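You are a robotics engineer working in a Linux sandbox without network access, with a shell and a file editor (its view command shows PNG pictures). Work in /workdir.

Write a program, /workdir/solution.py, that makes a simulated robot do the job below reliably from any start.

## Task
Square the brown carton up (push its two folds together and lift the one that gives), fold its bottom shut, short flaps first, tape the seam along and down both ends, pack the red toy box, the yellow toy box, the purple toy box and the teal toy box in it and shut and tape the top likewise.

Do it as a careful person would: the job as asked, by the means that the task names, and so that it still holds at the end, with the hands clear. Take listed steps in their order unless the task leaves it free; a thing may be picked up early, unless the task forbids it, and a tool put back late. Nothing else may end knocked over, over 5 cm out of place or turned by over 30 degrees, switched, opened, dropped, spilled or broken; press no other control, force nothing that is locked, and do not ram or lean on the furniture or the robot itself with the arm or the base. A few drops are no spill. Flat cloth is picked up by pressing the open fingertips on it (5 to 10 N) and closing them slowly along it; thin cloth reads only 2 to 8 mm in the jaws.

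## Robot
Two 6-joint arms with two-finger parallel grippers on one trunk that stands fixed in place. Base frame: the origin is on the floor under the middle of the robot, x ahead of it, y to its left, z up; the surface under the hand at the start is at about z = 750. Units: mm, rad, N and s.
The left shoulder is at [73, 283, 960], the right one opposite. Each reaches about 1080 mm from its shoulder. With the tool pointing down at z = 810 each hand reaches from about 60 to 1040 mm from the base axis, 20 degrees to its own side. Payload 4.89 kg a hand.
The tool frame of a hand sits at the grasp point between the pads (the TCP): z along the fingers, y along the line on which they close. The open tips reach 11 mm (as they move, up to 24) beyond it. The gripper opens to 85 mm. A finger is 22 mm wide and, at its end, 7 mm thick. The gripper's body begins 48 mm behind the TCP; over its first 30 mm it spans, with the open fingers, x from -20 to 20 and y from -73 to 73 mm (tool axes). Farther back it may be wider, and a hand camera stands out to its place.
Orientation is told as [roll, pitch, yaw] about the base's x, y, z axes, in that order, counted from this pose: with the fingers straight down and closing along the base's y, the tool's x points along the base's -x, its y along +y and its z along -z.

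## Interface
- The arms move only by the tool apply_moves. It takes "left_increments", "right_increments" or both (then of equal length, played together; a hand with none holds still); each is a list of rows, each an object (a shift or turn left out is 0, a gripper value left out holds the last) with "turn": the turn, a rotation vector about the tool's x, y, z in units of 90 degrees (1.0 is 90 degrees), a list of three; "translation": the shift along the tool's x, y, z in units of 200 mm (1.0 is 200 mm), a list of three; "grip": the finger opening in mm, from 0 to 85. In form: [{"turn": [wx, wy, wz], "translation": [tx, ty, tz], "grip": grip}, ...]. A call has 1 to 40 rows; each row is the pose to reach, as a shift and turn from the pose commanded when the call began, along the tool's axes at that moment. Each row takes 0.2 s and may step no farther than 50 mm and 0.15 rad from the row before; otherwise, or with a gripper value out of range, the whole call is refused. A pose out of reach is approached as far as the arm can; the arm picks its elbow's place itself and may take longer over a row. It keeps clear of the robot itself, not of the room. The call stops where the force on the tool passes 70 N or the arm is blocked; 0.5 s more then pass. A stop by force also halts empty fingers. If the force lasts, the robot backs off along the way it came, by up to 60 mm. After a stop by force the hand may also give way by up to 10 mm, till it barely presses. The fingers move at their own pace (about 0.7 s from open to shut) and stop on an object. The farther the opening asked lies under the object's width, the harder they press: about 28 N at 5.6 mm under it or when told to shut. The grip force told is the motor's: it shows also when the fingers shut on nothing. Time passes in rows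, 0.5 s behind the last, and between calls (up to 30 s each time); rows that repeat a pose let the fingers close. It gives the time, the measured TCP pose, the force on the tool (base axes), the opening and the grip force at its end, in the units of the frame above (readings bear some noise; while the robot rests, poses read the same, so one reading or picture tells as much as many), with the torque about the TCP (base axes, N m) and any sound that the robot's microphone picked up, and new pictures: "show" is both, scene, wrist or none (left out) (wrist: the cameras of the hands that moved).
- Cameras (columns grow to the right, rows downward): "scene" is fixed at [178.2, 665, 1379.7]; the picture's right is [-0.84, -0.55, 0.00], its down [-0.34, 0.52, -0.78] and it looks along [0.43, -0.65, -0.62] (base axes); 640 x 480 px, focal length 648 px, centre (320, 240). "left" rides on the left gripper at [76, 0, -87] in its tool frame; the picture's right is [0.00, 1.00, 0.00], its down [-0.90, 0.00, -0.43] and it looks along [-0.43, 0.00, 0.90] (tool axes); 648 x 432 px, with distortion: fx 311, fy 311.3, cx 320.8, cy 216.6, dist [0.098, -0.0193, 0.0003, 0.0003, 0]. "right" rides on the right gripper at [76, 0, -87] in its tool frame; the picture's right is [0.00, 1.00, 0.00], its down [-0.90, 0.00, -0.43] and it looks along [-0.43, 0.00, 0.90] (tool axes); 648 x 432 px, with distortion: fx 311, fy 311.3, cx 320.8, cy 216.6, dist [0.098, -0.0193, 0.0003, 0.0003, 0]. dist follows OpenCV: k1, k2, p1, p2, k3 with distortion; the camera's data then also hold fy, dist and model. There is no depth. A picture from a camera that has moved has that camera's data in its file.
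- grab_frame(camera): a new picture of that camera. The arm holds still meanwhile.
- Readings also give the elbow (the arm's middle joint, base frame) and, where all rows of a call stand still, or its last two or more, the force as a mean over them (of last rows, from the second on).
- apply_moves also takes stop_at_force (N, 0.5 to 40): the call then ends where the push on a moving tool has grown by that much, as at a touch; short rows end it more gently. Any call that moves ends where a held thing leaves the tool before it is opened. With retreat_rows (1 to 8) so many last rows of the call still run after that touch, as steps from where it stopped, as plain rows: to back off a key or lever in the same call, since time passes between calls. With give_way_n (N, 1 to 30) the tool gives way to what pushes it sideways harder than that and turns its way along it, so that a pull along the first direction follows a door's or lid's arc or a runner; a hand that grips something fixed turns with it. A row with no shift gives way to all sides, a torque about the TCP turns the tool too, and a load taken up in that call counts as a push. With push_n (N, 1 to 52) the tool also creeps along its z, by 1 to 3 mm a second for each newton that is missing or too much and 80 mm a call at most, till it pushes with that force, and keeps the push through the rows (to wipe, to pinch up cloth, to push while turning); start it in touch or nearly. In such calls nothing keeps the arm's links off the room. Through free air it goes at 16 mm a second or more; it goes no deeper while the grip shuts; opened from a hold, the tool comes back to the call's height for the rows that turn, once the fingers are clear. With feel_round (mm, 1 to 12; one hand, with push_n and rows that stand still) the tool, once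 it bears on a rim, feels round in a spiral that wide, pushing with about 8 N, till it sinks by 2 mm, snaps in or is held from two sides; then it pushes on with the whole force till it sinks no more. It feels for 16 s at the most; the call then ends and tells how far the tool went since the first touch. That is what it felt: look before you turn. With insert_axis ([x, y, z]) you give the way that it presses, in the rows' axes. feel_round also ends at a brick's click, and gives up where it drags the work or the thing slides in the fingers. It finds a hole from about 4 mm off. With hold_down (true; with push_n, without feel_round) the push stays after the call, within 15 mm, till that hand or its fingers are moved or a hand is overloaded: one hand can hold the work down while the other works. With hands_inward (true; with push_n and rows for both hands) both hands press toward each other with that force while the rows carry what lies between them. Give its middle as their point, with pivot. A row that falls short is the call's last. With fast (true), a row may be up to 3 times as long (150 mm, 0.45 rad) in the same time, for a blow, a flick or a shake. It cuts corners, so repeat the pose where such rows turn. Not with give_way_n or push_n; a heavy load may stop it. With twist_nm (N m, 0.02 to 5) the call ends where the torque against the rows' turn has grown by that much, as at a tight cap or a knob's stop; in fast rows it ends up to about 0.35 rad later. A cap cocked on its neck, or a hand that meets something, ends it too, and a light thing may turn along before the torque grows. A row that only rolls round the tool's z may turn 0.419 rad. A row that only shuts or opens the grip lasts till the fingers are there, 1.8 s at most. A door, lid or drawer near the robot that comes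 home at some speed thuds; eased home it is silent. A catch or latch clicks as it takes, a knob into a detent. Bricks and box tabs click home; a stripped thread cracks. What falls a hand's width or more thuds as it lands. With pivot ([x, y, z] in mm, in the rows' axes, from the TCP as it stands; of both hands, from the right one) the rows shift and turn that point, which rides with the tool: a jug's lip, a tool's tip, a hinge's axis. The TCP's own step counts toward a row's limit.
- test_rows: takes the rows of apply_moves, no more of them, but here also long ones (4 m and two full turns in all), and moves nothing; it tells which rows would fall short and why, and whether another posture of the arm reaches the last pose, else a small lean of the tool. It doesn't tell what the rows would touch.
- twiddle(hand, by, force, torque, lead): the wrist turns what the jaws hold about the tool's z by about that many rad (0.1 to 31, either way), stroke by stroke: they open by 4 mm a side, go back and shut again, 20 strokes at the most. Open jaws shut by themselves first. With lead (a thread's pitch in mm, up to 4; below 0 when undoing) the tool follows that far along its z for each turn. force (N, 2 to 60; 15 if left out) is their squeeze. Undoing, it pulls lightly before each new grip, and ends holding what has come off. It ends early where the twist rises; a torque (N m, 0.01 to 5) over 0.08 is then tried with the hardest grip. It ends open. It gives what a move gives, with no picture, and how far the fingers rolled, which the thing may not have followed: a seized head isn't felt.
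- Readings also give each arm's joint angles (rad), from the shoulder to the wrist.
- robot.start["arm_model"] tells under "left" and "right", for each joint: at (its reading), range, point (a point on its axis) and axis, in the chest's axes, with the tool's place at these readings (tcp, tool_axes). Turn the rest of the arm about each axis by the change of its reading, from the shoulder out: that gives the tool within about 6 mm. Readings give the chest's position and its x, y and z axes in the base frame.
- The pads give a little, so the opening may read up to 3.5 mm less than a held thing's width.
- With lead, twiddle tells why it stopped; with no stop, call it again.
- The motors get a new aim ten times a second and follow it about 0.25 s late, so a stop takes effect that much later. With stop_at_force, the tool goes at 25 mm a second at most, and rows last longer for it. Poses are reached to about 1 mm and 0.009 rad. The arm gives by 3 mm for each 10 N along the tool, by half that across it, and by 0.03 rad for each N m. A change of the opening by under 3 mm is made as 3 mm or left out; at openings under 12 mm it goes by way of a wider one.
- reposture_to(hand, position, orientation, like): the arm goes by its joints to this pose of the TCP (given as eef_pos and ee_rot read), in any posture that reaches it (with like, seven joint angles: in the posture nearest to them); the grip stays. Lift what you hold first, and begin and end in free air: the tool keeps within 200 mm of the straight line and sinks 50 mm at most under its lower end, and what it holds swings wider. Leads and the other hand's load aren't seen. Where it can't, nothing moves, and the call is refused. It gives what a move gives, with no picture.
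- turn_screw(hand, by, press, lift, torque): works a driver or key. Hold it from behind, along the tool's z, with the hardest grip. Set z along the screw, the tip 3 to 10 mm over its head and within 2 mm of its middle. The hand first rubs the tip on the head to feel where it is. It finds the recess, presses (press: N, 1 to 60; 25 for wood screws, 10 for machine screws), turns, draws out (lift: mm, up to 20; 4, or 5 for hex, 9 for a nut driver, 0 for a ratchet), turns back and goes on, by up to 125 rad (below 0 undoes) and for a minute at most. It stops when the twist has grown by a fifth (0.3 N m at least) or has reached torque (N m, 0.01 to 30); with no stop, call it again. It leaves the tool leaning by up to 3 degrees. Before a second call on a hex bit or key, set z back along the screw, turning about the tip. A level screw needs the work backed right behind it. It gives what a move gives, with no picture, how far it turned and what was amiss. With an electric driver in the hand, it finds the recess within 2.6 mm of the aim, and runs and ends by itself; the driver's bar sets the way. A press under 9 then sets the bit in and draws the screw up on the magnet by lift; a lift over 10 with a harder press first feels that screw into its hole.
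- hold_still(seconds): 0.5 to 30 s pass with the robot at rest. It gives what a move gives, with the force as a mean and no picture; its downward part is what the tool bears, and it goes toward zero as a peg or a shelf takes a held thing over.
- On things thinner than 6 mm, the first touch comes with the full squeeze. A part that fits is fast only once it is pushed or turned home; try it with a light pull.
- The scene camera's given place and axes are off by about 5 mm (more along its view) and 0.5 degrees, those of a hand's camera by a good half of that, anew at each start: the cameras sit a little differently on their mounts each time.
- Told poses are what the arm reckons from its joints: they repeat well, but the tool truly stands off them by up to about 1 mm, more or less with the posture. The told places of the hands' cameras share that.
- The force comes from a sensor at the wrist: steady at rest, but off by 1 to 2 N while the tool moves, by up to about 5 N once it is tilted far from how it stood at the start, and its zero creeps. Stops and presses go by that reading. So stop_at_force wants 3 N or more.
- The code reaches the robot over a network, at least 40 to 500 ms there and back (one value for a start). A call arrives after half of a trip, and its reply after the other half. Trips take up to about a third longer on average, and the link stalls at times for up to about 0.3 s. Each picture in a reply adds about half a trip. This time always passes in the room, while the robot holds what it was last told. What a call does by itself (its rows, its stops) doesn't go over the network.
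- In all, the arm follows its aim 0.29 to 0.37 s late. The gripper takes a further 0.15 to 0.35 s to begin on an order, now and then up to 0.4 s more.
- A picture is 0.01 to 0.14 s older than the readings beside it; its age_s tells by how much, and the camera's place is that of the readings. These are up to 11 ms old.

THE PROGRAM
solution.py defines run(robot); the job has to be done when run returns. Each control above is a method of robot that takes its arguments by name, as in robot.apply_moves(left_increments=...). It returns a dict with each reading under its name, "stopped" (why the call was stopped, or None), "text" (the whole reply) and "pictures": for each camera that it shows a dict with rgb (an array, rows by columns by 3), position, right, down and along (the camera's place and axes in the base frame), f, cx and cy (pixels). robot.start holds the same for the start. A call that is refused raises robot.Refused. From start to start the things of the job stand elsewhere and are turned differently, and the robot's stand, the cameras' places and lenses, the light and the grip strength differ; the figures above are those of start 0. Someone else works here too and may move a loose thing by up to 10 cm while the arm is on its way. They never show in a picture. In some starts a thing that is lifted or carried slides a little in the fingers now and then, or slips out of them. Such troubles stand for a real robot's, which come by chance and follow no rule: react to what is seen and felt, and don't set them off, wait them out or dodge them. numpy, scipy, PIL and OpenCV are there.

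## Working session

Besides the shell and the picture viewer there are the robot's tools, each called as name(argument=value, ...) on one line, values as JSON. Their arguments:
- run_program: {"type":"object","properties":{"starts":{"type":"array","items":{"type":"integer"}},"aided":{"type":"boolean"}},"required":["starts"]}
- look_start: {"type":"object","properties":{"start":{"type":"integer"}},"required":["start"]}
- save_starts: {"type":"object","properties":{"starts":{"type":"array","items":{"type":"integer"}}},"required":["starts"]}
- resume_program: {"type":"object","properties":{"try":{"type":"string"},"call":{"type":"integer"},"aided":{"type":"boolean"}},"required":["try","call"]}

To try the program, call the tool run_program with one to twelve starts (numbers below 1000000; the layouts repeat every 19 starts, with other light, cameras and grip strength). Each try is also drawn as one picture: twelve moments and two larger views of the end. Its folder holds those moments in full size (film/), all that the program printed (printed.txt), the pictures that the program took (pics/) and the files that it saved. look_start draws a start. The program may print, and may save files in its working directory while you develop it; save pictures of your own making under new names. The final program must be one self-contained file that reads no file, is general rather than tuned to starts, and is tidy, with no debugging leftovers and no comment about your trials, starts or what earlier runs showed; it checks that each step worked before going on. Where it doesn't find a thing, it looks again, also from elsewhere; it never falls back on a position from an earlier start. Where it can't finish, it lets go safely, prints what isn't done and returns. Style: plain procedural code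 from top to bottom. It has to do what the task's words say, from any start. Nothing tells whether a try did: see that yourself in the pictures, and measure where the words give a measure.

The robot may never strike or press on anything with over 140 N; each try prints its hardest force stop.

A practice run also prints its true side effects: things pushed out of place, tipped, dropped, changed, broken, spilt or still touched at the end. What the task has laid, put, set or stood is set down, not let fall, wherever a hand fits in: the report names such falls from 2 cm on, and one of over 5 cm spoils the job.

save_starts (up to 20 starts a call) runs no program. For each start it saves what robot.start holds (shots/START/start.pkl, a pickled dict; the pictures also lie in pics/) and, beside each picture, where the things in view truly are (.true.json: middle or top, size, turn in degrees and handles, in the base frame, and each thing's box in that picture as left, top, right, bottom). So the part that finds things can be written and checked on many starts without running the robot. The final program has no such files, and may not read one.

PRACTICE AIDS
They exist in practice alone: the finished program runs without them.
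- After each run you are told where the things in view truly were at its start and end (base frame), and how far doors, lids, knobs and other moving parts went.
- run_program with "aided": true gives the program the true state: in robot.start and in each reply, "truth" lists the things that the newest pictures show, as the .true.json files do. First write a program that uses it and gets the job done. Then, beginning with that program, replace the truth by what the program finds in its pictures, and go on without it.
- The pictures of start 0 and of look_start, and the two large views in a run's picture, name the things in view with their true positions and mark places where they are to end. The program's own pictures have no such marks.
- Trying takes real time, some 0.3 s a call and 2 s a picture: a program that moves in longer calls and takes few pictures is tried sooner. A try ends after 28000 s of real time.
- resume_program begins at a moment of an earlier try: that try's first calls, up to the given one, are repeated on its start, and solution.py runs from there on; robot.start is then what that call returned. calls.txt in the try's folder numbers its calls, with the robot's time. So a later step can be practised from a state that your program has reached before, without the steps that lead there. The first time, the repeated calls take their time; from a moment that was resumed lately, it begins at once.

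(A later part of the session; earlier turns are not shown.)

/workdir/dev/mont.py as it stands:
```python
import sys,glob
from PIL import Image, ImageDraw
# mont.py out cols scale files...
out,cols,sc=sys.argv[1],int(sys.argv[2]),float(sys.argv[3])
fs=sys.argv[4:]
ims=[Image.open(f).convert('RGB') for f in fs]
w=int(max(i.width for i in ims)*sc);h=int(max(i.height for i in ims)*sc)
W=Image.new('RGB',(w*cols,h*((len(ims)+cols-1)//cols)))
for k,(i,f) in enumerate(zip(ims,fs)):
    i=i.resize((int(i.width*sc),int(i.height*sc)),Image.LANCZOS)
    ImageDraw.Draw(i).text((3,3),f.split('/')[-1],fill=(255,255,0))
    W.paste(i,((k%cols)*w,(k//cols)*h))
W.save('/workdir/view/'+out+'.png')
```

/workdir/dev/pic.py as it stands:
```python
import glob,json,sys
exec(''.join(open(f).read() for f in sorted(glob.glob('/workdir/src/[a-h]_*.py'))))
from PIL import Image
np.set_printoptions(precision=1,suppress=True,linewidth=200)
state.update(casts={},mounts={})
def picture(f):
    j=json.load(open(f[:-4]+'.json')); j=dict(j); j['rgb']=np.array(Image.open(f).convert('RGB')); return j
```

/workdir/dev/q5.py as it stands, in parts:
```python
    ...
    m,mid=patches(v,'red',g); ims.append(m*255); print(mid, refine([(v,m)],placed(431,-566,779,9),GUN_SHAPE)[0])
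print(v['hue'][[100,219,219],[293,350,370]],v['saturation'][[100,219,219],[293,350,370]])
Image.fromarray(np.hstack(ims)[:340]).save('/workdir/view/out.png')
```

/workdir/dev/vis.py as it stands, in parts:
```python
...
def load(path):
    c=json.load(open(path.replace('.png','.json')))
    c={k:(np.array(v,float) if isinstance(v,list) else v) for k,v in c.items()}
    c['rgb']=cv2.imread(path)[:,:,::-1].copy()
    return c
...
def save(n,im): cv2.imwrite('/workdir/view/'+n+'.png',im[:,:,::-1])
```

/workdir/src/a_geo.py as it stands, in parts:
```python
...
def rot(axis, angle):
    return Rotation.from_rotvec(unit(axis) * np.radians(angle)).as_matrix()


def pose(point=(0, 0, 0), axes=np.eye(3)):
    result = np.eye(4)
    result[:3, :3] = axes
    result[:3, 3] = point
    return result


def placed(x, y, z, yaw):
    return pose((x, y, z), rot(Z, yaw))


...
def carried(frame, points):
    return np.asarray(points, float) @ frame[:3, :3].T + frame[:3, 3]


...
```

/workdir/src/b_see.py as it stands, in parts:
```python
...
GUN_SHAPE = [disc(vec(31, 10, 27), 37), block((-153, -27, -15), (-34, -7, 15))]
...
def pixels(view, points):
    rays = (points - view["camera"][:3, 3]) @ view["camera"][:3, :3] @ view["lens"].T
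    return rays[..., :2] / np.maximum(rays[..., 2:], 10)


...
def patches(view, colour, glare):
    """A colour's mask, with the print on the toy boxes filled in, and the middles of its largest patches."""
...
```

run_program(starts=[0,1,2,3,5,6,7,8], aided=true)

```text
start 0: the program ran to its end; ended at 70 s after 33 calls; force stops 0; side effects: none; picture: runs/066_start0/film.png
truly, at the start (base frame, mm): brown carton middle [521.0, -210.0, 752.0], turned -95.0 degrees; red toy box middle [406.0, 64.0, 770.0], turned 171.0 degrees; brown carton inside top [477.0, -206.0, 828.0], turned -95.0 degrees; yellow toy box middle [465.0, 261.0, 770.0], turned -133.0 degrees; purple toy box middle [653.0, 79.0, 770.0], turned 80.0 degrees; teal toy box middle [538.0, 65.0, 770.0], turned 9.0 degrees; brown carton back top flap middle [596.0, -368.0, 761.0], turned to 0.0 degrees (shut 90.0, open 0.0); brown carton front top flap middle [610.0, -218.0, 752.0], turned to 0.0 degrees (shut 90.0, open 0.0); brown carton left top flap middle [609.0, -183.0, 758.0], turned to 0.0 degrees (shut 90.0, open 0.0); brown carton back wall middle [507.0, -359.0, 761.0], turned to 178.0 degrees (shut 90.0, open 0.0); brown carton left wall middle [525.0, -175.0, 758.0], turned to 2.0 degrees (shut 90.0, open 0.0); brown carton back bottom flap middle [419.0, -351.0, 761.0], turned to 0.0 degrees (shut 90.0, open 0.0); brown carton front bottom flap middle [433.0, -202.0, 752.0], turned to 0.0 degrees (shut 90.0, open 0.0); brown carton left bottom flap middle [440.0, -167.0, 758.0], turned to 0.0 degrees (shut 90.0, open 0.0); leaflet middle [856.0, -169.0, 883.0], turned -85.0 degrees; red tape gun middle [516.0, -571.0, 779.0], turned 10.0 degrees
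truly, at the end (base frame, mm): brown carton middle [457.0, -159.0, 752.0], turned -75.0 degrees; red toy box middle [406.0, 64.0, 770.0], turned 171.0 degrees; brown carton inside top [414.0, -171.0, 829.0], turned -75.0 degrees; yellow toy box middle [465.0, 261.0, 770.0], turned -133.0 degrees; purple toy box middle [653.0, 79.0, 770.0], turned 80.0 degrees; teal toy box middle [538.0, 65.0, 770.0], turned 9.0 degrees; red tape gun middle [624.0, -619.0, 779.0], turned 98.0 degrees; brown carton right bottom flap middle [424.0, -360.0, 754.0], turned to 0.0 degrees (shut 90.0, open 0.0); brown carton right wall middle [506.0, -338.0, 754.0], turned to 2.0 degrees (shut 90.0, open 0.0); brown carton back bottom flap middle [411.0, -327.0, 761.0], turned to 0.4 degrees (shut 90.0, open 0.0); brown carton back wall middle [497.0, -304.0, 761.0], turned to 178.0 degrees (shut 90.0, open 0.0); brown carton right top flap middle [588.0, -316.0, 754.0], turned to 0.0 degrees (shut 90.0, open 0.0); brown carton back top flap middle [582.0, -281.0, 761.0], turned to 0.4 degrees (shut 90.0, open 0.0)
truly, parts that move: brown carton back top flap turns from 90 (shut) to 0 (open) degrees: 0 at the start, 0 to 0.4 on the way, 0.4 at the end; brown carton front top flap turns from 90 (shut) to 0 (open) degrees: 0 at the start, 0 to 0 on the way, 0 at the end; brown carton left top flap turns from 90 (shut) to 0 (open) degrees: 0 at the start, 0 to 0 on the way, 0 at the end; brown carton back wall turns from 90 (shut) to 0 (open) degrees: 178 at the start, 178 to 178 on the way, 178 at the end; brown carton left wall turns from 90 (shut) to 0 (open) degrees: 2 at the start, 2 to 2 on the way, 2 at the end; brown carton back bottom flap turns from 90 (shut) to 0 (open) degrees: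 0 at the start, 0 to 0.4 on the way, 0.4 at the end; brown carton front bottom flap turns from 90 (shut) to 0 (open) degrees: 0 at the start, 0 to 0 on the way, 0 at the end; brown carton left bottom flap turns from 90 (shut) to 0 (open) degrees: 0 at the start, 0 to 0 on the way, 0 at the end

start 1: the program ran to its end; ended at 92 s after 38 calls; force stops 0; side effects: none; picture: runs/066_start1/film.png
truly, at the start (base frame, mm): brown carton middle [487.0, -160.0, 752.0], turned -90.0 degrees; red toy box middle [440.0, 224.0, 770.0], turned -95.0 degrees; brown carton inside top [442.0, -160.0, 828.0], turned -90.0 degrees; yellow toy box middle [604.0, 19.0, 770.0], turned 106.0 degrees; purple toy box middle [596.0, 206.0, 770.0], turned 90.0 degrees; teal toy box middle [382.0, 90.0, 770.0], turned 116.0 degrees; leaflet middle [821.0, -235.0, 883.0], turned -90.0 degrees; brown carton back top flap middle [576.0, -310.0, 761.0], turned to 0.0 degrees (shut 90.0, open 0.0); brown carton back wall middle [487.0, -310.0, 761.0], turned to 178.0 degrees (shut 90.0, open 0.0); brown carton front top flap middle [576.0, -160.0, 752.0], turned to 0.0 degrees (shut 90.0, open 0.0); brown carton left top flap middle [572.0, -125.0, 758.0], turned to 0.0 degrees (shut 90.0, open 0.0); brown carton back bottom flap middle [398.0, -310.0, 761.0], turned to 0.0 degrees (shut 90.0, open 0.0); brown carton left wall middle [487.0, -125.0, 758.0], turned to 2.0 degrees (shut 90.0, open 0.0); red tape gun middle [516.0, -571.0, 779.0], turned 10.0 degrees; brown carton front bottom flap middle [398.0, -160.0, 752.0], turned to 0.0 degrees (shut 90.0, open 0.0); brown carton left bottom flap middle [402.0, -125.0, 758.0], turned to 0.0 degrees (shut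 90.0, open 0.0)
truly, at the end (base frame, mm): brown carton middle [487.0, -160.0, 752.0], turned -90.0 degrees; red toy box middle [440.0, 224.0, 770.0], turned -95.0 degrees; brown carton inside top [442.0, -160.0, 828.0], turned -90.0 degrees; yellow toy box middle [604.0, 19.0, 770.0], turned 106.0 degrees; purple toy box middle [596.0, 206.0, 770.0], turned 90.0 degrees; teal toy box middle [382.0, 90.0, 770.0], turned 116.0 degrees; red tape gun middle [442.0, -538.0, 779.0], turned 5.0 degrees; brown carton right bottom flap middle [402.0, -345.0, 754.0], turned to -0.0 degrees (shut 90.0, open 0.0); brown carton right wall middle [487.0, -345.0, 754.0], turned to 2.0 degrees (shut 90.0, open 0.0); brown carton back bottom flap middle [398.0, -310.0, 761.0], turned to 0.0 degrees (shut 90.0, open 0.0); brown carton back wall middle [487.0, -310.0, 761.0], turned to 178.0 degrees (shut 90.0, open 0.0); brown carton right top flap middle [572.0, -345.0, 754.0], turned to -0.0 degrees (shut 90.0, open 0.0); brown carton back top flap middle [576.0, -310.0, 761.0], turned to 0.0 degrees (shut 90.0, open 0.0)
truly, parts that move: brown carton back top flap turns from 90 (shut) to 0 (open) degrees: 0 at the start, 0 to 0 on the way, 0 at the end; brown carton back wall turns from 90 (shut) to 0 (open) degrees: 178 at the start, 178 to 178 on the way, 178 at the end; brown carton front top flap turns from 90 (shut) to 0 (open) degrees: 0 at the start, 0 to 0 on the way, 0 at the end; brown carton left top flap turns from 90 (shut) to 0 (open) degrees: 0 at the start, 0 to 0 on the way, 0 at the end; brown carton back bottom flap turns from 90 (shut) to 0 (open) degrees: 0 at the start, 0 to 0 on the way, 0 at the end; brown carton left wall turns from 90 (shut)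 to 0 (open) degrees: 2 at the start, 2 to 2 on the way, 2 at the end; brown carton front bottom flap turns from 90 (shut) to 0 (open) degrees: 0 at the start, 0 to 0 on the way, 0 at the end; brown carton left bottom flap turns from 90 (shut) to 0 (open) degrees: 0 at the start, 0 to 0 on the way, 0 at the end

start 2: the program ran to its end; ended at 75 s after 32 calls; force stops 0; side effects: none; picture: runs/066_start2/film.png
truly, at the start (base frame, mm): brown carton middle [465.0, -271.0, 752.0], turned -82.0 degrees; red toy box middle [378.0, -39.0, 770.0], turned -92.0 degrees; brown carton inside top [421.0, -277.0, 828.0], turned -82.0 degrees; yellow toy box middle [462.0, 96.0, 770.0], turned 48.0 degrees; purple toy box middle [540.0, -29.0, 770.0], turned 79.0 degrees; teal toy box middle [649.0, 79.0, 770.0], turned 26.0 degrees; brown carton back wall middle [486.0, -420.0, 761.0], turned to 178.0 degrees (shut 90.0, open 0.0); brown carton right wall middle [491.0, -455.0, 754.0], turned to 2.0 degrees (shut 90.0, open 0.0); brown carton back top flap middle [574.0, -407.0, 761.0], turned to 0.0 degrees (shut 90.0, open 0.0); brown carton back bottom flap middle [398.0, -432.0, 761.0], turned to 0.0 degrees (shut 90.0, open 0.0); brown carton right top flap middle [575.0, -443.0, 754.0], turned to -0.0 degrees (shut 90.0, open 0.0); brown carton right bottom flap middle [406.0, -466.0, 754.0], turned to -0.0 degrees (shut 90.0, open 0.0); brown carton front top flap middle [553.0, -259.0, 752.0], turned to 0.0 degrees (shut 90.0, open 0.0); brown carton left wall middle [460.0, -236.0, 758.0], turned to 2.0 degrees (shut 90.0, open 0.0); brown carton front bottom flap middle [377.0, -284.0, 752.0], turned to 0.0 degrees (shut 90.0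, open 0.0); brown carton left top flap middle [544.0, -225.0, 758.0], turned to 0.0 degrees (shut 90.0, open 0.0)
truly, at the end (base frame, mm): brown carton middle [465.0, -271.0, 752.0], turned -82.0 degrees; red toy box middle [378.0, -39.0, 770.0], turned -92.0 degrees; brown carton inside top [421.0, -277.0, 828.0], turned -82.0 degrees; yellow toy box middle [462.0, 96.0, 770.0], turned 48.0 degrees; purple toy box middle [540.0, -29.0, 770.0], turned 79.0 degrees; teal toy box middle [649.0, 79.0, 770.0], turned 26.0 degrees; red tape gun middle [450.0, -795.0, 779.0], turned 23.0 degrees; brown carton right wall middle [491.0, -455.0, 754.0], turned to 2.0 degrees (shut 90.0, open 0.0); brown carton right bottom flap middle [406.0, -466.0, 754.0], turned to -0.0 degrees (shut 90.0, open 0.0); brown carton right top flap middle [575.0, -443.0, 754.0], turned to -0.0 degrees (shut 90.0, open 0.0); brown carton back wall middle [486.0, -420.0, 761.0], turned to 178.0 degrees (shut 90.0, open 0.0); brown carton back bottom flap middle [398.0, -432.0, 761.0], turned to 0.0 degrees (shut 90.0, open 0.0); brown carton back top flap middle [574.0, -407.0, 761.0], turned to 0.0 degrees (shut 90.0, open 0.0)
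truly, parts that move: brown carton back wall turns from 90 (shut) to 0 (open) degrees: 178 at the start, 178 to 178 on the way, 178 at the end; brown carton right wall turns from 90 (shut) to 0 (open) degrees: 2 at the start, 2 to 2 on the way, 2 at the end; brown carton back top flap turns from 90 (shut) to 0 (open) degrees: 0 at the start, 0 to 0 on the way, 0 at the end; brown carton back bottom flap turns from 90 (shut) to 0 (open) degrees: 0 at the start, 0 to 0 on the way, 0 at the end; brown carton right top flap turns from 90 (shut) to 0 (open) degrees: -0 at the start, -0 to -0 on the way, -0 at the end; brown carton right bottom flap turns from 90 (shut) to 0 (open) degrees: -0 at the start, -0 to -0 on the way, -0 at the end; brown carton front top flap turns from 90 (shut) to 0 (open) degrees: 0 at the start, 0 to 0 on the way, 0 at the end; brown carton left wall turns from 90 (shut) to 0 (open) degrees: 2 at the start, 2 to 2 on the way, 2 at the end

start 3: the program ran to its end; ended at 74 s after 36 calls; force stops 0; side effects: none; picture: runs/066_start3/film.png
truly, at the start (base frame, mm): brown carton middle [775.0, -152.0, 752.0], turned -75.0 degrees; red toy box middle [541.0, 104.0, 770.0], turned -135.0 degrees; brown carton inside top [732.0, -164.0, 828.0], turned -75.0 degrees; yellow toy box middle [677.0, 7.0, 770.0], turned -73.0 degrees; purple toy box middle [452.0, 15.0, 770.0], turned -52.0 degrees; teal toy box middle [504.0, 224.0, 770.0], turned -70.0 degrees; leaflet middle [926.0, 88.0, 883.0], turned -56.0 degrees; brown carton left bottom flap middle [684.0, -141.0, 758.0], turned to 0.0 degrees (shut 90.0, open 0.0); brown carton front bottom flap middle [689.0, -176.0, 752.0], turned to 0.0 degrees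 (shut 90.0, open 0.0); brown carton left wall middle [765.0, -118.0, 758.0], turned to 2.0 degrees (shut 90.0, open 0.0); brown carton back bottom flap middle [729.0, -320.0, 761.0], turned to 0.0 degrees (shut 90.0, open 0.0); brown carton left top flap middle [847.0, -96.0, 758.0], turned to 0.0 degrees (shut 90.0, open 0.0); brown carton right bottom flap middle [742.0, -353.0, 754.0], turned to -0.0 degrees (shut 90.0, open 0.0); brown carton back wall middle [814.0, -297.0, 761.0], turned to 178.0 degrees (shut 90.0, open 0.0)
truly, at the end (base frame, mm): brown carton middle [778.0, -145.0, 756.0], turned -79.0 degrees; red toy box middle [541.0, 104.0, 770.0], turned -135.0 degrees; yellow toy box middle [677.0, 7.0, 770.0], turned -73.0 degrees; purple toy box middle [452.0, 15.0, 770.0], turned -52.0 degrees; teal toy box middle [504.0, 224.0, 770.0], turned -70.0 degrees; red tape gun middle [833.0, -360.0, 788.0], turned 18.0 degrees; brown carton right wall middle [812.0, -327.0, 752.0], turned to 2.0 degrees (shut 90.0, open 0.0); brown carton back top flap middle [893.0, -276.0, 759.0], turned to 0.2 degrees (shut 90.0, open 0.0); brown carton back wall middle [806.0, -293.0, 759.0], turned to 178.0 degrees (shut 90.0, open 0.0); brown carton back bottom flap middle [718.0, -309.0, 760.0], turned to -0.1 degrees (shut 90.0, open 0.0); brown carton front top flap middle [865.0, -129.0, 756.0], turned to 1.0 degrees (shut 90.0, open 0.0); brown carton front bottom flap middle [691.0, -162.0, 756.0], turned to 0.4 degrees (shut 90.0, open 0.0); brown carton left top flap middle [855.0, -95.0, 764.0], turned to -0.8 degrees (shut 90.0, open 0.0); brown carton left wall middle [771.0, -111.0, 763.0], turned to 2.0 degrees (shut 90.0, open 0.0); brown carton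 left bottom flap middle [688.0, -127.0, 763.0], turned to -0.1 degrees (shut 90.0, open 0.0)
truly, parts that move: brown carton left bottom flap turns from 90 (shut) to 0 (open) degrees: 0 at the start, -0.1 to 0 on the way, -0.1 at the end; brown carton front bottom flap turns from 90 (shut) to 0 (open) degrees: 0 at the start, 0 to 0.4 on the way, 0.4 at the end; brown carton left wall turns from 90 (shut) to 0 (open) degrees: 2 at the start, 2 to 2 on the way, 2 at the end; brown carton back bottom flap turns from 90 (shut) to 0 (open) degrees: 0 at the start, -0.1 to 0 on the way, -0.1 at the end; brown carton left top flap turns from 90 (shut) to 0 (open) degrees: 0 at the start, -0.8 to 0 on the way, -0.8 at the end; brown carton right bottom flap turns from 90 (shut) to 0 (open) degrees: -0 at the start, -0 to 0.5 on the way, 0.5 at the end; brown carton back wall turns from 90 (shut) to 0 (open) degrees: 178 at the start, 178 to 178 on the way, 178 at the end; brown carton right wall turns from 90 (shut) to 0 (open) degrees: 2 at the start, 2 to 2 on the way, 2 at the end

start 5: the program ran to its end; ended at 94 s after 39 calls; force stops 0; side effects: none; picture: runs/066_start5/film.png
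truly, at the start (base frame, mm): brown carton middle [444.0, -149.0, 752.0], turned -71.0 degrees; red toy box middle [330.0, 66.0, 770.0], turned -94.0 degrees; brown carton inside top [401.0, -163.0, 828.0], turned -71.0 degrees; yellow toy box middle [444.0, 250.0, 770.0], turned 33.0 degrees; purple toy box middle [617.0, 23.0, 770.0], turned -65.0 degrees; teal toy box middle [486.0, 86.0, 770.0], turned 90.0 degrees; brown carton back top flap middle [576.0, -263.0, 761.0], turned to 0.0 degrees (shut 90.0, open 0.0); leaflet middle [738.0, -251.0, 883.0], turned -89.0 degrees; brown carton front top flap middle [528.0, -121.0, 752.0], turned to 0.0 degrees (shut 90.0, open 0.0); brown carton left top flap middle [513.0, -89.0, 758.0], turned to 0.0 degrees (shut 90.0, open 0.0); brown carton back wall middle [491.0, -291.0, 761.0], turned to 178.0 degrees (shut 90.0, open 0.0); brown carton left wall middle [432.0, -116.0, 758.0], turned to 2.0 degrees (shut 90.0, open 0.0); brown carton back bottom flap middle [407.0, -320.0, 761.0], turned to 0.0 degrees (shut 90.0, open 0.0); brown carton front bottom flap middle [359.0, -177.0, 752.0], turned to 0.0 degrees (shut 90.0, open 0.0); brown carton left bottom flap middle [352.0, -143.0, 758.0], turned to 0.0 degrees (shut 90.0, open 0.0)
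truly, at the end (base frame, mm): brown carton middle [448.0, -139.0, 752.0], turned -74.0 degrees; red toy box middle [330.0, 66.0, 770.0], turned -94.0 degrees; brown carton inside top [405.0, -152.0, 828.0], turned -74.0 degrees; yellow toy box middle [444.0, 250.0, 770.0], turned 33.0 degrees; purple toy box middle [617.0, 23.0, 770.0], turned -65.0 degrees; teal toy box middle [486.0, 86.0, 770.0], turned 90.0 degrees; red tape gun middle [394.0, -452.0, 777.0], turned -12.0 degrees; brown carton back bottom flap middle [403.0, -308.0, 761.0], turned to 0.1 degrees (shut 90.0, open 0.0); brown carton back wall middle [488.0, -284.0, 761.0], turned to 178.0 degrees (shut 90.0, open 0.0); brown carton back top flap middle [574.0, -260.0, 761.0], turned to 0.0 degrees (shut 90.0, open 0.0); brown carton front bottom flap middle [362.0, -164.0, 752.0], turned to 0.0 degrees (shut 90.0, open 0.0)
truly, parts that move: brown carton back top flap turns from 90 (shut) to 0 (open) degrees: 0 at the start, 0 to 0 on the way, 0 at the end; brown carton front top flap turns from 90 (shut) to 0 (open) degrees: 0 at the start, 0 to 0 on the way, 0 at the end; brown carton left top flap turns from 90 (shut) to 0 (open) degrees: 0 at the start, 0 to 0 on the way, 0 at the end; brown carton back wall turns from 90 (shut) to 0 (open) degrees: 178 at the start, 178 to 178 on the way, 178 at the end; brown carton left wall turns from 90 (shut) to 0 (open) degrees: 2 at the start, 2 to 2 on the way, 2 at the end; brown carton back bottom flap turns from 90 (shut) to 0 (open) degrees: 0 at the start, 0 to 0.1 on the way, 0.1 at the end; brown carton front bottom flap turns from 90 (shut) to 0 (open) degrees: 0 at the start, 0 to 0 on the way, 0 at the end; brown carton left bottom flap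 turns from 90 (shut) to 0 (open) degrees: 0 at the start, 0 to 0 on the way, 0 at the end

start 6: the program ran to its end; ended at 68 s after 32 calls; force stops 0; side effects: none; picture: runs/066_start6/film.png
truly, at the start (base frame, mm): brown carton middle [510.0, -54.0, 752.0], turned -92.0 degrees; red toy box middle [322.0, 28.0, 770.0], turned 135.0 degrees; brown carton inside top [466.0, -53.0, 828.0], turned -92.0 degrees; yellow toy box middle [376.0, 206.0, 770.0], turned 180.0 degrees; purple toy box middle [678.0, 137.0, 770.0], turned -10.0 degrees; teal toy box middle [519.0, 148.0, 770.0], turned 70.0 degrees; brown carton back top flap middle [594.0, -208.0, 761.0], turned to 0.0 degrees (shut 90.0, open 0.0); leaflet middle [774.0, -198.0, 883.0], turned -84.0 degrees; brown carton back wall middle [505.0, -204.0, 761.0], turned to 178.0 degrees (shut 90.0, open 0.0); brown carton front top flap middle [599.0, -58.0, 752.0], turned to 0.0 degrees (shut 90.0, open 0.0); brown carton left top flap middle [596.0, -23.0, 758.0], turned to 0.0 degrees (shut 90.0, open 0.0); brown carton back bottom flap middle [416.0, -201.0, 761.0], turned to 0.0 degrees (shut 90.0, open 0.0); brown carton left wall middle [512.0, -19.0, 758.0], turned to 2.0 degrees (shut 90.0, open 0.0); brown carton front bottom flap middle [422.0, -51.0, 752.0], turned to 0.0 degrees (shut 90.0, open 0.0); brown carton left bottom flap middle [427.0, -16.0, 758.0], turned to 0.0 degrees (shut 90.0, open 0.0)
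truly, at the end (base frame, mm): brown carton middle [526.0, -46.0, 756.0], turned -95.0 degrees; red toy box middle [322.0, 28.0, 770.0], turned 135.0 degrees; brown carton inside top [481.0, -45.0, 832.0], turned -95.0 degrees; yellow toy box middle [376.0, 206.0, 770.0], turned 180.0 degrees; purple toy box middle [678.0, 137.0, 770.0], turned -10.0 degrees; teal toy box middle [519.0, 148.0, 770.0], turned 70.0 degrees; red tape gun middle [313.0, -232.0, 777.0], turned -7.0 degrees; brown carton back bottom flap middle [424.0, -187.0, 759.0], turned to 0.4 degrees (shut 90.0, open 0.0); brown carton back wall middle [513.0, -195.0, 760.0], turned to 178.0 degrees (shut 90.0, open 0.0); brown carton front bottom flap middle [438.0, -38.0, 756.0], turned to 0.0 degrees (shut 90.0, open 0.0); brown carton left bottom flap middle [445.0, -4.0, 763.0], turned to 0.1 degrees (shut 90.0, open 0.0); brown carton back top flap middle [601.0, -203.0, 759.0], turned to 0.2 degrees (shut 90.0, open 0.0); brown carton left wall middle [529.0, -11.0, 763.0], turned to 2.0 degrees (shut 90.0, open 0.0)
truly, parts that move: brown carton back top flap turns from 90 (shut) to 0 (open) degrees: 0 at the start, 0 to 0.2 on the way, 0.2 at the end; brown carton back wall turns from 90 (shut) to 0 (open) degrees: 178 at the start, 178 to 178 on the way, 178 at the end; brown carton front top flap turns from 90 (shut) to 0 (open) degrees: 0 at the start, 0 to 0 on the way, 0 at the end; brown carton left top flap turns from 90 (shut) to 0 (open) degrees: 0 at the start, 0 to 0 on the way, 0 at the end; brown carton back bottom flap turns from 90 (shut) to 0 (open) degrees: 0 at the start, 0 to 0.4 on the way, 0.4 at the end; brown carton left wall turns from 90 (shut) to 0 (open) degrees: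 2 at the start, 2 to 2 on the way, 2 at the end; brown carton front bottom flap turns from 90 (shut) to 0 (open) degrees: 0 at the start, 0 to 0 on the way, 0 at the end; brown carton left bottom flap turns from 90 (shut) to 0 (open) degrees: 0 at the start, 0 to 0.1 on the way, 0.1 at the end

start 7: the program ran to its end; ended at 79 s after 32 calls; force stops 0; side effects: none; picture: runs/066_start7/film.png
truly, at the start (base frame, mm): brown carton middle [460.0, -100.0, 752.0], turned -74.0 degrees; red toy box middle [521.0, 105.0, 770.0], turned -41.0 degrees; brown carton inside top [417.0, -112.0, 828.0], turned -74.0 degrees; yellow toy box middle [398.0, 238.0, 770.0], turned 49.0 degrees; purple toy box middle [642.0, 247.0, 770.0], turned -167.0 degrees; teal toy box middle [549.0, 276.0, 770.0], turned 173.0 degrees; leaflet middle [756.0, -64.0, 883.0], turned -82.0 degrees; brown carton back top flap middle [586.0, -220.0, 761.0], turned to 0.0 degrees (shut 90.0, open 0.0); brown carton front top flap middle [546.0, -76.0, 752.0], turned to 0.0 degrees (shut 90.0, open 0.0); brown carton back wall middle [500.0, -244.0, 761.0], turned to 178.0 degrees (shut 90.0, open 0.0); brown carton left top flap middle [532.0, -43.0, 758.0], turned to 0.0 degrees (shut 90.0, open 0.0); brown carton left wall middle [450.0, -66.0, 758.0], turned to 2.0 degrees (shut 90.0, open 0.0); brown carton back bottom flap middle [415.0, -268.0, 761.0], turned to 0.0 degrees (shut 90.0, open 0.0); brown carton front bottom flap middle [374.0, -124.0, 752.0], turned to 0.0 degrees (shut 90.0, open 0.0); brown carton left bottom flap middle [369.0, -89.0, 758.0], turned to 0.0 degrees (shut 90.0, open 0.0); red tape gun middle [466.0, -471.0, 779.0], turned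 10.0 degrees
truly, at the end (base frame, mm): brown carton middle [460.0, -100.0, 752.0], turned -74.0 degrees; red toy box middle [521.0, 105.0, 770.0], turned -41.0 degrees; brown carton inside top [417.0, -112.0, 828.0], turned -74.0 degrees; yellow toy box middle [398.0, 238.0, 770.0], turned 49.0 degrees; purple toy box middle [642.0, 247.0, 770.0], turned -167.0 degrees; teal toy box middle [549.0, 276.0, 770.0], turned 173.0 degrees; red tape gun middle [413.0, -561.0, 796.0], turned 15.0 degrees; brown carton right bottom flap middle [428.0, -301.0, 754.0], turned to -0.0 degrees (shut 90.0, open 0.0); brown carton back bottom flap middle [415.0, -268.0, 761.0], turned to 0.0 degrees (shut 90.0, open 0.0); brown carton right wall middle [510.0, -278.0, 754.0], turned to 2.0 degrees (shut 90.0, open 0.0)
truly, parts that move: brown carton back top flap turns from 90 (shut) to 0 (open) degrees: 0 at the start, 0 to 0 on the way, 0 at the end; brown carton front top flap turns from 90 (shut) to 0 (open) degrees: 0 at the start, 0 to 0 on the way, 0 at the end; brown carton back wall turns from 90 (shut) to 0 (open) degrees: 178 at the start, 178 to 178 on the way, 178 at the end; brown carton left top flap turns from 90 (shut) to 0 (open) degrees: 0 at the start, 0 to 0 on the way, 0 at the end; brown carton left wall turns from 90 (shut) to 0 (open) degrees: 2 at the start, 2 to 2 on the way, 2 at the end; brown carton back bottom flap turns from 90 (shut) to 0 (open) degrees: 0 at the start, 0 to 0 on the way, 0 at the end; brown carton front bottom flap turns from 90 (shut) to 0 (open) degrees: 0 at the start, 0 to 0 on the way, 0 at the end; brown carton left bottom flap turns from 90 (shut) to 0 (open) degrees: 0 at the start, 0 to 0 on the way, 0 at the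 end

start 8: the program ran to its end; ended at 68 s after 32 calls; force stops 0; side effects: none; picture: runs/066_start8/film.png
truly, at the start (base frame, mm): red toy box middle [555.0, 46.0, 770.0], turned 6.0 degrees; brown carton inside top [342.0, -110.0, 828.0], turned -90.0 degrees; yellow toy box middle [300.0, 249.0, 770.0], turned 137.0 degrees; purple toy box middle [438.0, 100.0, 770.0], turned 4.0 degrees; teal toy box middle [506.0, 238.0, 770.0], turned -137.0 degrees; leaflet middle [721.0, -185.0, 883.0], turned -90.0 degrees; brown carton back top flap middle [476.0, -260.0, 761.0], turned to 0.0 degrees (shut 90.0, open 0.0); brown carton front top flap middle [476.0, -110.0, 752.0], turned to 0.0 degrees (shut 90.0, open 0.0); brown carton left top flap middle [472.0, -75.0, 758.0], turned to 0.0 degrees (shut 90.0, open 0.0); brown carton right top flap middle [472.0, -295.0, 754.0], turned to -0.0 degrees (shut 90.0, open 0.0); brown carton back wall middle [387.0, -260.0, 761.0], turned to 178.0 degrees (shut 90.0, open 0.0); brown carton left wall middle [387.0, -75.0, 758.0], turned to 2.0 degrees (shut 90.0, open 0.0); brown carton right wall middle [387.0, -295.0, 754.0], turned to 2.0 degrees (shut 90.0, open 0.0); brown carton back bottom flap middle [298.0, -260.0, 761.0], turned to 0.0 degrees (shut 90.0, open 0.0); brown carton left bottom flap middle [302.0, -75.0, 758.0], turned to 0.0 degrees (shut 90.0, open 0.0); brown carton front bottom flap middle [298.0, -110.0, 752.0], turned to 0.0 degrees (shut 90.0, open 0.0)
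truly, at the end (base frame, mm): brown carton middle [387.0, -110.0, 752.0], turned -90.0 degrees; red toy box middle [555.0, 46.0, 770.0], turned 6.0 degrees; brown carton inside top [342.0, -110.0, 828.0], turned -90.0 degrees; yellow toy box middle [300.0, 249.0, 770.0], turned 137.0 degrees; purple toy box middle [438.0, 100.0, 770.0], turned 4.0 degrees; teal toy box middle [506.0, 238.0, 770.0], turned -137.0 degrees; red tape gun middle [390.0, -538.0, 779.0], turned 19.0 degrees; brown carton right wall middle [387.0, -295.0, 754.0], turned to 2.0 degrees (shut 90.0, open 0.0); brown carton right bottom flap middle [302.0, -295.0, 754.0], turned to -0.0 degrees (shut 90.0, open 0.0); brown carton right top flap middle [472.0, -295.0, 754.0], turned to -0.0 degrees (shut 90.0, open 0.0); brown carton back wall middle [387.0, -260.0, 761.0], turned to 178.0 degrees (shut 90.0, open 0.0); brown carton back bottom flap middle [298.0, -260.0, 761.0], turned to 0.0 degrees (shut 90.0, open 0.0); brown carton back top flap middle [476.0, -260.0, 761.0], turned to 0.0 degrees (shut 90.0, open 0.0)
truly, parts that move: brown carton back top flap turns from 90 (shut) to 0 (open) degrees: 0 at the start, 0 to 0 on the way, 0 at the end; brown carton front top flap turns from 90 (shut) to 0 (open) degrees: 0 at the start, 0 to 0 on the way, 0 at the end; brown carton left top flap turns from 90 (shut) to 0 (open) degrees: 0 at the start, 0 to 0 on the way, 0 at the end; brown carton right top flap turns from 90 (shut) to 0 (open) degrees: -0 at the start, -0 to -0 on the way, -0 at the end; brown carton back wall turns from 90 (shut) to 0 (open) degrees: 178 at the start, 178 to 178 on the way, 178 at the end; brown carton left wall turns from 90 (shut) to 0 (open) degrees: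 2 at the start, 2 to 2 on the way, 2 at the end; brown carton right wall turns from 90 (shut) to 0 (open) degrees: 2 at the start, 2 to 2 on the way, 2 at the end; brown carton back bottom flap turns from 90 (shut) to 0 (open) degrees: 0 at the start, 0 to 0 on the way, 0 at the end
```

```bash
cd /workdir; for d in runs/066_*; do echo $d $(grep -h "INJECTED" $d/log.txt) $(grep -h "^GUN" $d/log.txt | sed 's/.*centre/c/' | cut -c1-200); done; python3 dev/mont.py a 4 0.5 $(for d in runs/066_*; do ls $d/pics/*_right.png | tail -1; done)
```

```text
runs/066_start0 INJECTED at [468.9, -539.0, 1209.4] c': [520.0, -571.0, 844.0], 'size': [307.0, 125.0, 58.0], 'yaw': 10.0, 'tilt': 5, 'foot_top_z': [800.0, 888.0], 'handles': [[431.0, -604.0, 853.0]], 'at': 25} [ 519.7 -570.9 779. ]
runs/066_start1 INJECTED at [468.4, -533.4, 1209.4] c': [442.0, -538.0, 779.0], 'size': [307.0, 125.0, 58.0], 'yaw': 5.0, 'tilt': 0, 'foot_top_z': [750.0, 808.0], 'handles': [[350.0, -563.0, 779.0]], 'at': 36} [ 521. -571.1 779. ]
runs/066_start2 INJECTED at [456.9, -698.3, 1167.3] c': [520.0, -670.0, 845.0], 'size': [307.0, 125.0, 58.0], 'yaw': 10.0, 'tilt': 4, 'foot_top_z': [804.0, 886.0], 'handles': [[431.0, -703.0, 852.0]], 'at': 24} [ 519. -670.4 779. ]
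runs/066_start3 INJECTED at [834.5, -425.9, 1214.6] c': [1016.0, -423.0, 843.0], 'size': [307.0, 125.0, 58.0], 'yaw': 55.0, 'tilt': 6, 'foot_top_z': [796.0, 889.0], 'handles': [[977.0, -508.0, 853.0]], 'at': 28} [1016.8 -422.2 779. ]
runs/066_start5 INJECTED at [403.0, -495.7, 1213.9] c': [394.0, -452.0, 777.0], 'size': [307.0, 125.0, 58.0], 'yaw': -12.0, 'tilt': 176, 'foot_top_z': [737.0, 818.0], 'handles': [[306.0, -417.0, 771.0]], 'at': 37} [ 420.4 -569.8 779. ]
runs/066_start6 INJECTED at [435.9, -509.0, 1209.0] c': [313.0, -232.0, 777.0], 'size': [307.0, 125.0, 58.0], 'yaw': -7.0, 'tilt': 174, 'foot_top_z': [731.0, 823.0], 'handles': [[223.0, -203.0, 769.0]], 'at': 30} [ 470.3 -569.4 779. ]
runs/066_start7 INJECTED at [441.4, -480.6, 1198.3] c': [413.0, -561.0, 796.0], 'size': [307.0, 125.0, 58.0], 'yaw': 15.0, 'tilt': 90, 'foot_top_z': [716.0, 875.0], 'handles': [[325.0, -585.0, 768.0]], 'at': 30} [ 469.6 -470.5 779. ]
runs/066_start8 INJECTED at [404.5, -443.9, 1214.6] c': [390.0, -538.0, 779.0], 'size': [307.0, 125.0, 58.0], 'yaw': 19.0, 'tilt': 0, 'foot_top_z': [750.0, 808.0], 'handles': [[307.0, -585.0, 779.0]], 'at': 30} [ 420.6 -520.2 779. ]
```

View /workdir/view/a.png

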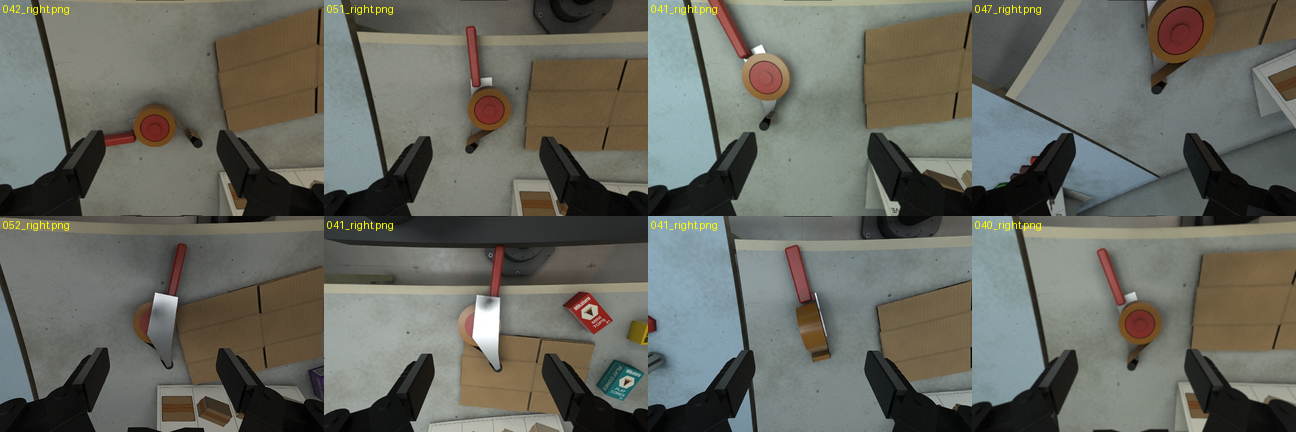

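```bash
cd /workdir; grep -B12 -m1 "slipped" runs/065_start3/log.txt | cut -c1-150; echo; for d in runs/065_* runs/064_*; do echo $d $(grep "gun in hand" $d/log.txt | sed 's/.*#[0-9]* \[ *\([-0-9.]*\) *[-0-9.]* *\([-0-9.]*\) *\].*tilt \([-0-9.]*\).*/\1,\2,\3/' | tr '\n' ' '); done
```

```text
      [123, -56, 34] d -0.4 F [ 3.9 -0.6 -1.6] w22.0
      [123, -56, 39] d 0.3 F [ 3.3  0.1 -1.4] w22.0
      [123, -56, 43] d 1.5 F [ 3.2 -0.2 -1.8] w22.5
#222 t458 None | R 444,-24,1040 e2/1.3 F-5,3,-3 w22 TXT heard: snap
      [123, -56, 46] d 2.8 F [ 4.6 -0.1 -1.9] w22.5
#223 t460 off | R 402,-0,1156 F-1,1,-3 w22
      gun in hand #224 [ 3.6 -0.4  3.7] [-90.4 -15.7   1.2] tilt -1.5 roller z 7.4 0
#225 t464 clear | L 769,-21,1014 F-1,-0,-1 w85
#227 t470  | L 321,580,1120 F0,-0,-0 w85
#228 t473 over box | R 573,-100,1242 F-1,1,-3 w22
#229 t474 other away | L 321,580,1120 F0,-0,-0 w85
#230 t480 over place | R 893,-419,1147 F-0,0,1 w0 STOP row 25 (right hand): the held thing left the tool; [sync] TXT heard: thud, thud
TROUBLE the tape gun slipped out of the fingers

runs/065_start10 -10.9,14.,-18.1 -3.,-0.4,-0.2 -3.6,-0.8,0.9 -3.3,0.,0.1 3.,0.5,-0.4 2.7,0.9,-0.4 -10.6,15.3,-19.7 -3.2,1.1,-2.0 -3.3,0.,0.3 -3.5,-0.6,-0.0 3.5,-0.6,-0.0 3.9,-0.8,0.5
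runs/065_start12 -5.3,2.1,-2.2
runs/065_start3 -4.,0.6,-0.8 -3.8,2.1,-0.3 -4.6,2.4,-0.4 3.6,3.7,-1.5 -6.1,1.1,-1.5 -5.2,0.5,-1.0 -3.1,-1.9,0.4 -2.9,2.3,-0.6 -3.2,1.8,-0.4 6.2,2.2,-0.5 7.,2.2,-0.3
runs/065_start4 -21.5,23.7,-35.0 -5.2,0.5,-2.6 -6.3,-1.7,0.7 -6.8,-1.2,0.1 4.1,-1.1,0.1 3.6,-1.7,1.5 -16.3,19.8,-28.1 -3.5,-2.7,0.6 -6.1,-1.,0.5 -6.3,-0.7,0.4 4.6,-0.8,-0.5 4.8,0.1,-0.9
runs/065_start5 -2.8,-9.6,4.1 -3.3,-17.3,8.3 -4.5,-0.8,0.2 -4.4,-1.7,0.7 6.8,-0.7,-0.9 7.,-1.5,0.1 -4.1,-0.1,-1.1 -3.5,0.1,-0.9 -4.9,-0.4,-0.2 -4.7,-0.9,0.4 5.,1.6,-1.4 5.1,0.3,-0.2
runs/065_start8 -20.,22.6,-33.5 -2.4,-5.3,1.9 -3.8,0.,0.0 -4.2,-0.,0.1 3.1,0.8,-0.9 2.9,0.8,-0.4 -20.6,20.6,-35.2 -5.1,-2.6,-5.5 -4.4,-0.5,0.2 -0.2,1.5,-3.9 4.8,0.7,-2.9 4.8,0.4,-2.2
runs/064_start13 -3.5,-6.2,2.1 -6.7,-1.4,-0.1 -7.2,-1.2,0.0 3.,-0.3,-0.7 2.8,-1.7,-0.1 -3.,-3.6,1.1 -7.,-1.6,-0.2 -5.9,-0.5,-1.3 3.9,-3.3,0.9 -3.6,-5.1,1.9 -6.1,-1.,0.0 -2.1,-3.3,-2.4 2.7,-4.6,-1.0 2.7,-10.7,4.7
runs/064_start16 -1.7,1.3,-1.0 -4.8,-0.7,-0.2 -4.2,-0.8,0.0 7.8,1.3,-1.6 7.8,0.8,-0.6 -2.5,-1.9,0.3 -4.7,-1.4,0.4 -4.7,-1.4,0.4 5.6,0.8,-1.6 5.1,-0.,-0.4
runs/064_start2 -4.1,2.7,-2.8 -4.2,-0.,-0.2 -4.5,0.,-0.6 2.,0.5,-0.8 2.1,-7.6,4.2 -5.3,3.1,-3.2 -3.,-0.2,0.2 -2.7,0.1,0.5 4.6,0.9,-0.1 5.3,0.3,0.2
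runs/064_start4 -21.3,23.8,-35.0 -5.8,0.2,1.0 -3.6,-3.5,5.7 -8.3,1.8,-34.4 -5.8,1.3,0.1 -5.6,0.4,-0.1 -21.,23.2,-35.5 15.,0.6,0.8 16.8,-1.6,3.0 -16.9,19.8,-28.0 8.6,1.7,-0.3 9.4,1.,0.4 -16.3,18.7,-27.9 10.2,0.3,0.2 10.9,0.4,0.4 -16.2,19.,-27.9 7.4,0.9,-0.1 8.,0.5,0.4
```

```bash
cd /workdir/dev; cat > q7.py <<'E'
from pic import *
import pickle
out=[]
for s,R in ((5,rot(Y,-3.7)@rot(X,180)),(6,rot(Y,-5)@rot(X,180)),(7,rot(Y,-6.8)@rot(X,90))):
    casts,mounts,(views,t)=pickle.load(open(glob.glob('/workdir/runs/066_start%d/gun_*.pkl'%s)[0],'rb'))
    v=views[-1]; F=placed(*t['centre'],t['yaw'])@pose(axes=R)
    im=cv2.cvtColor(cv2.merge([v['hue']%360,v['saturation'],np.clip(v['value']*0.6,0,1)]).astype(np.float32),cv2.COLOR_HSV2RGB)
    im=(np.clip(im,0,1)*255).astype(np.uint8); m=patches(v,'red',False)[0]
    c=pixels(v,F[:3,3]).astype(int); big=cv2.resize(im,None,fx=3,fy=3)
    cs,_=cv2.findContours(cv2.resize(m,None,fx=3,fy=3,interpolation=0),cv2.RETR_LIST,cv2.CHAIN_APPROX_NONE); cv2.drawContours(big,cs,-1,(255,255,0),1)
    for part in GUN_SHAPE+[np.array([(x,y,-27) for x in (-30,90) for y in (-40,20)])]:
        cv2.polylines(big,[cv2.convexHull((pixels(v,carried(F,part))*3+1).astype(np.int32))],True,(0,255,0),1)
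    big=np.pad(big,((400,400),(400,400),(0,0))); out.append(big[c[1]*3:c[1]*3+800,c[0]*3+200:c[0]*3+600])
Image.fromarray(np.hstack(out)).save('/workdir/view/a.png')
E
python3 q7.py
```

```text
(no output)
```

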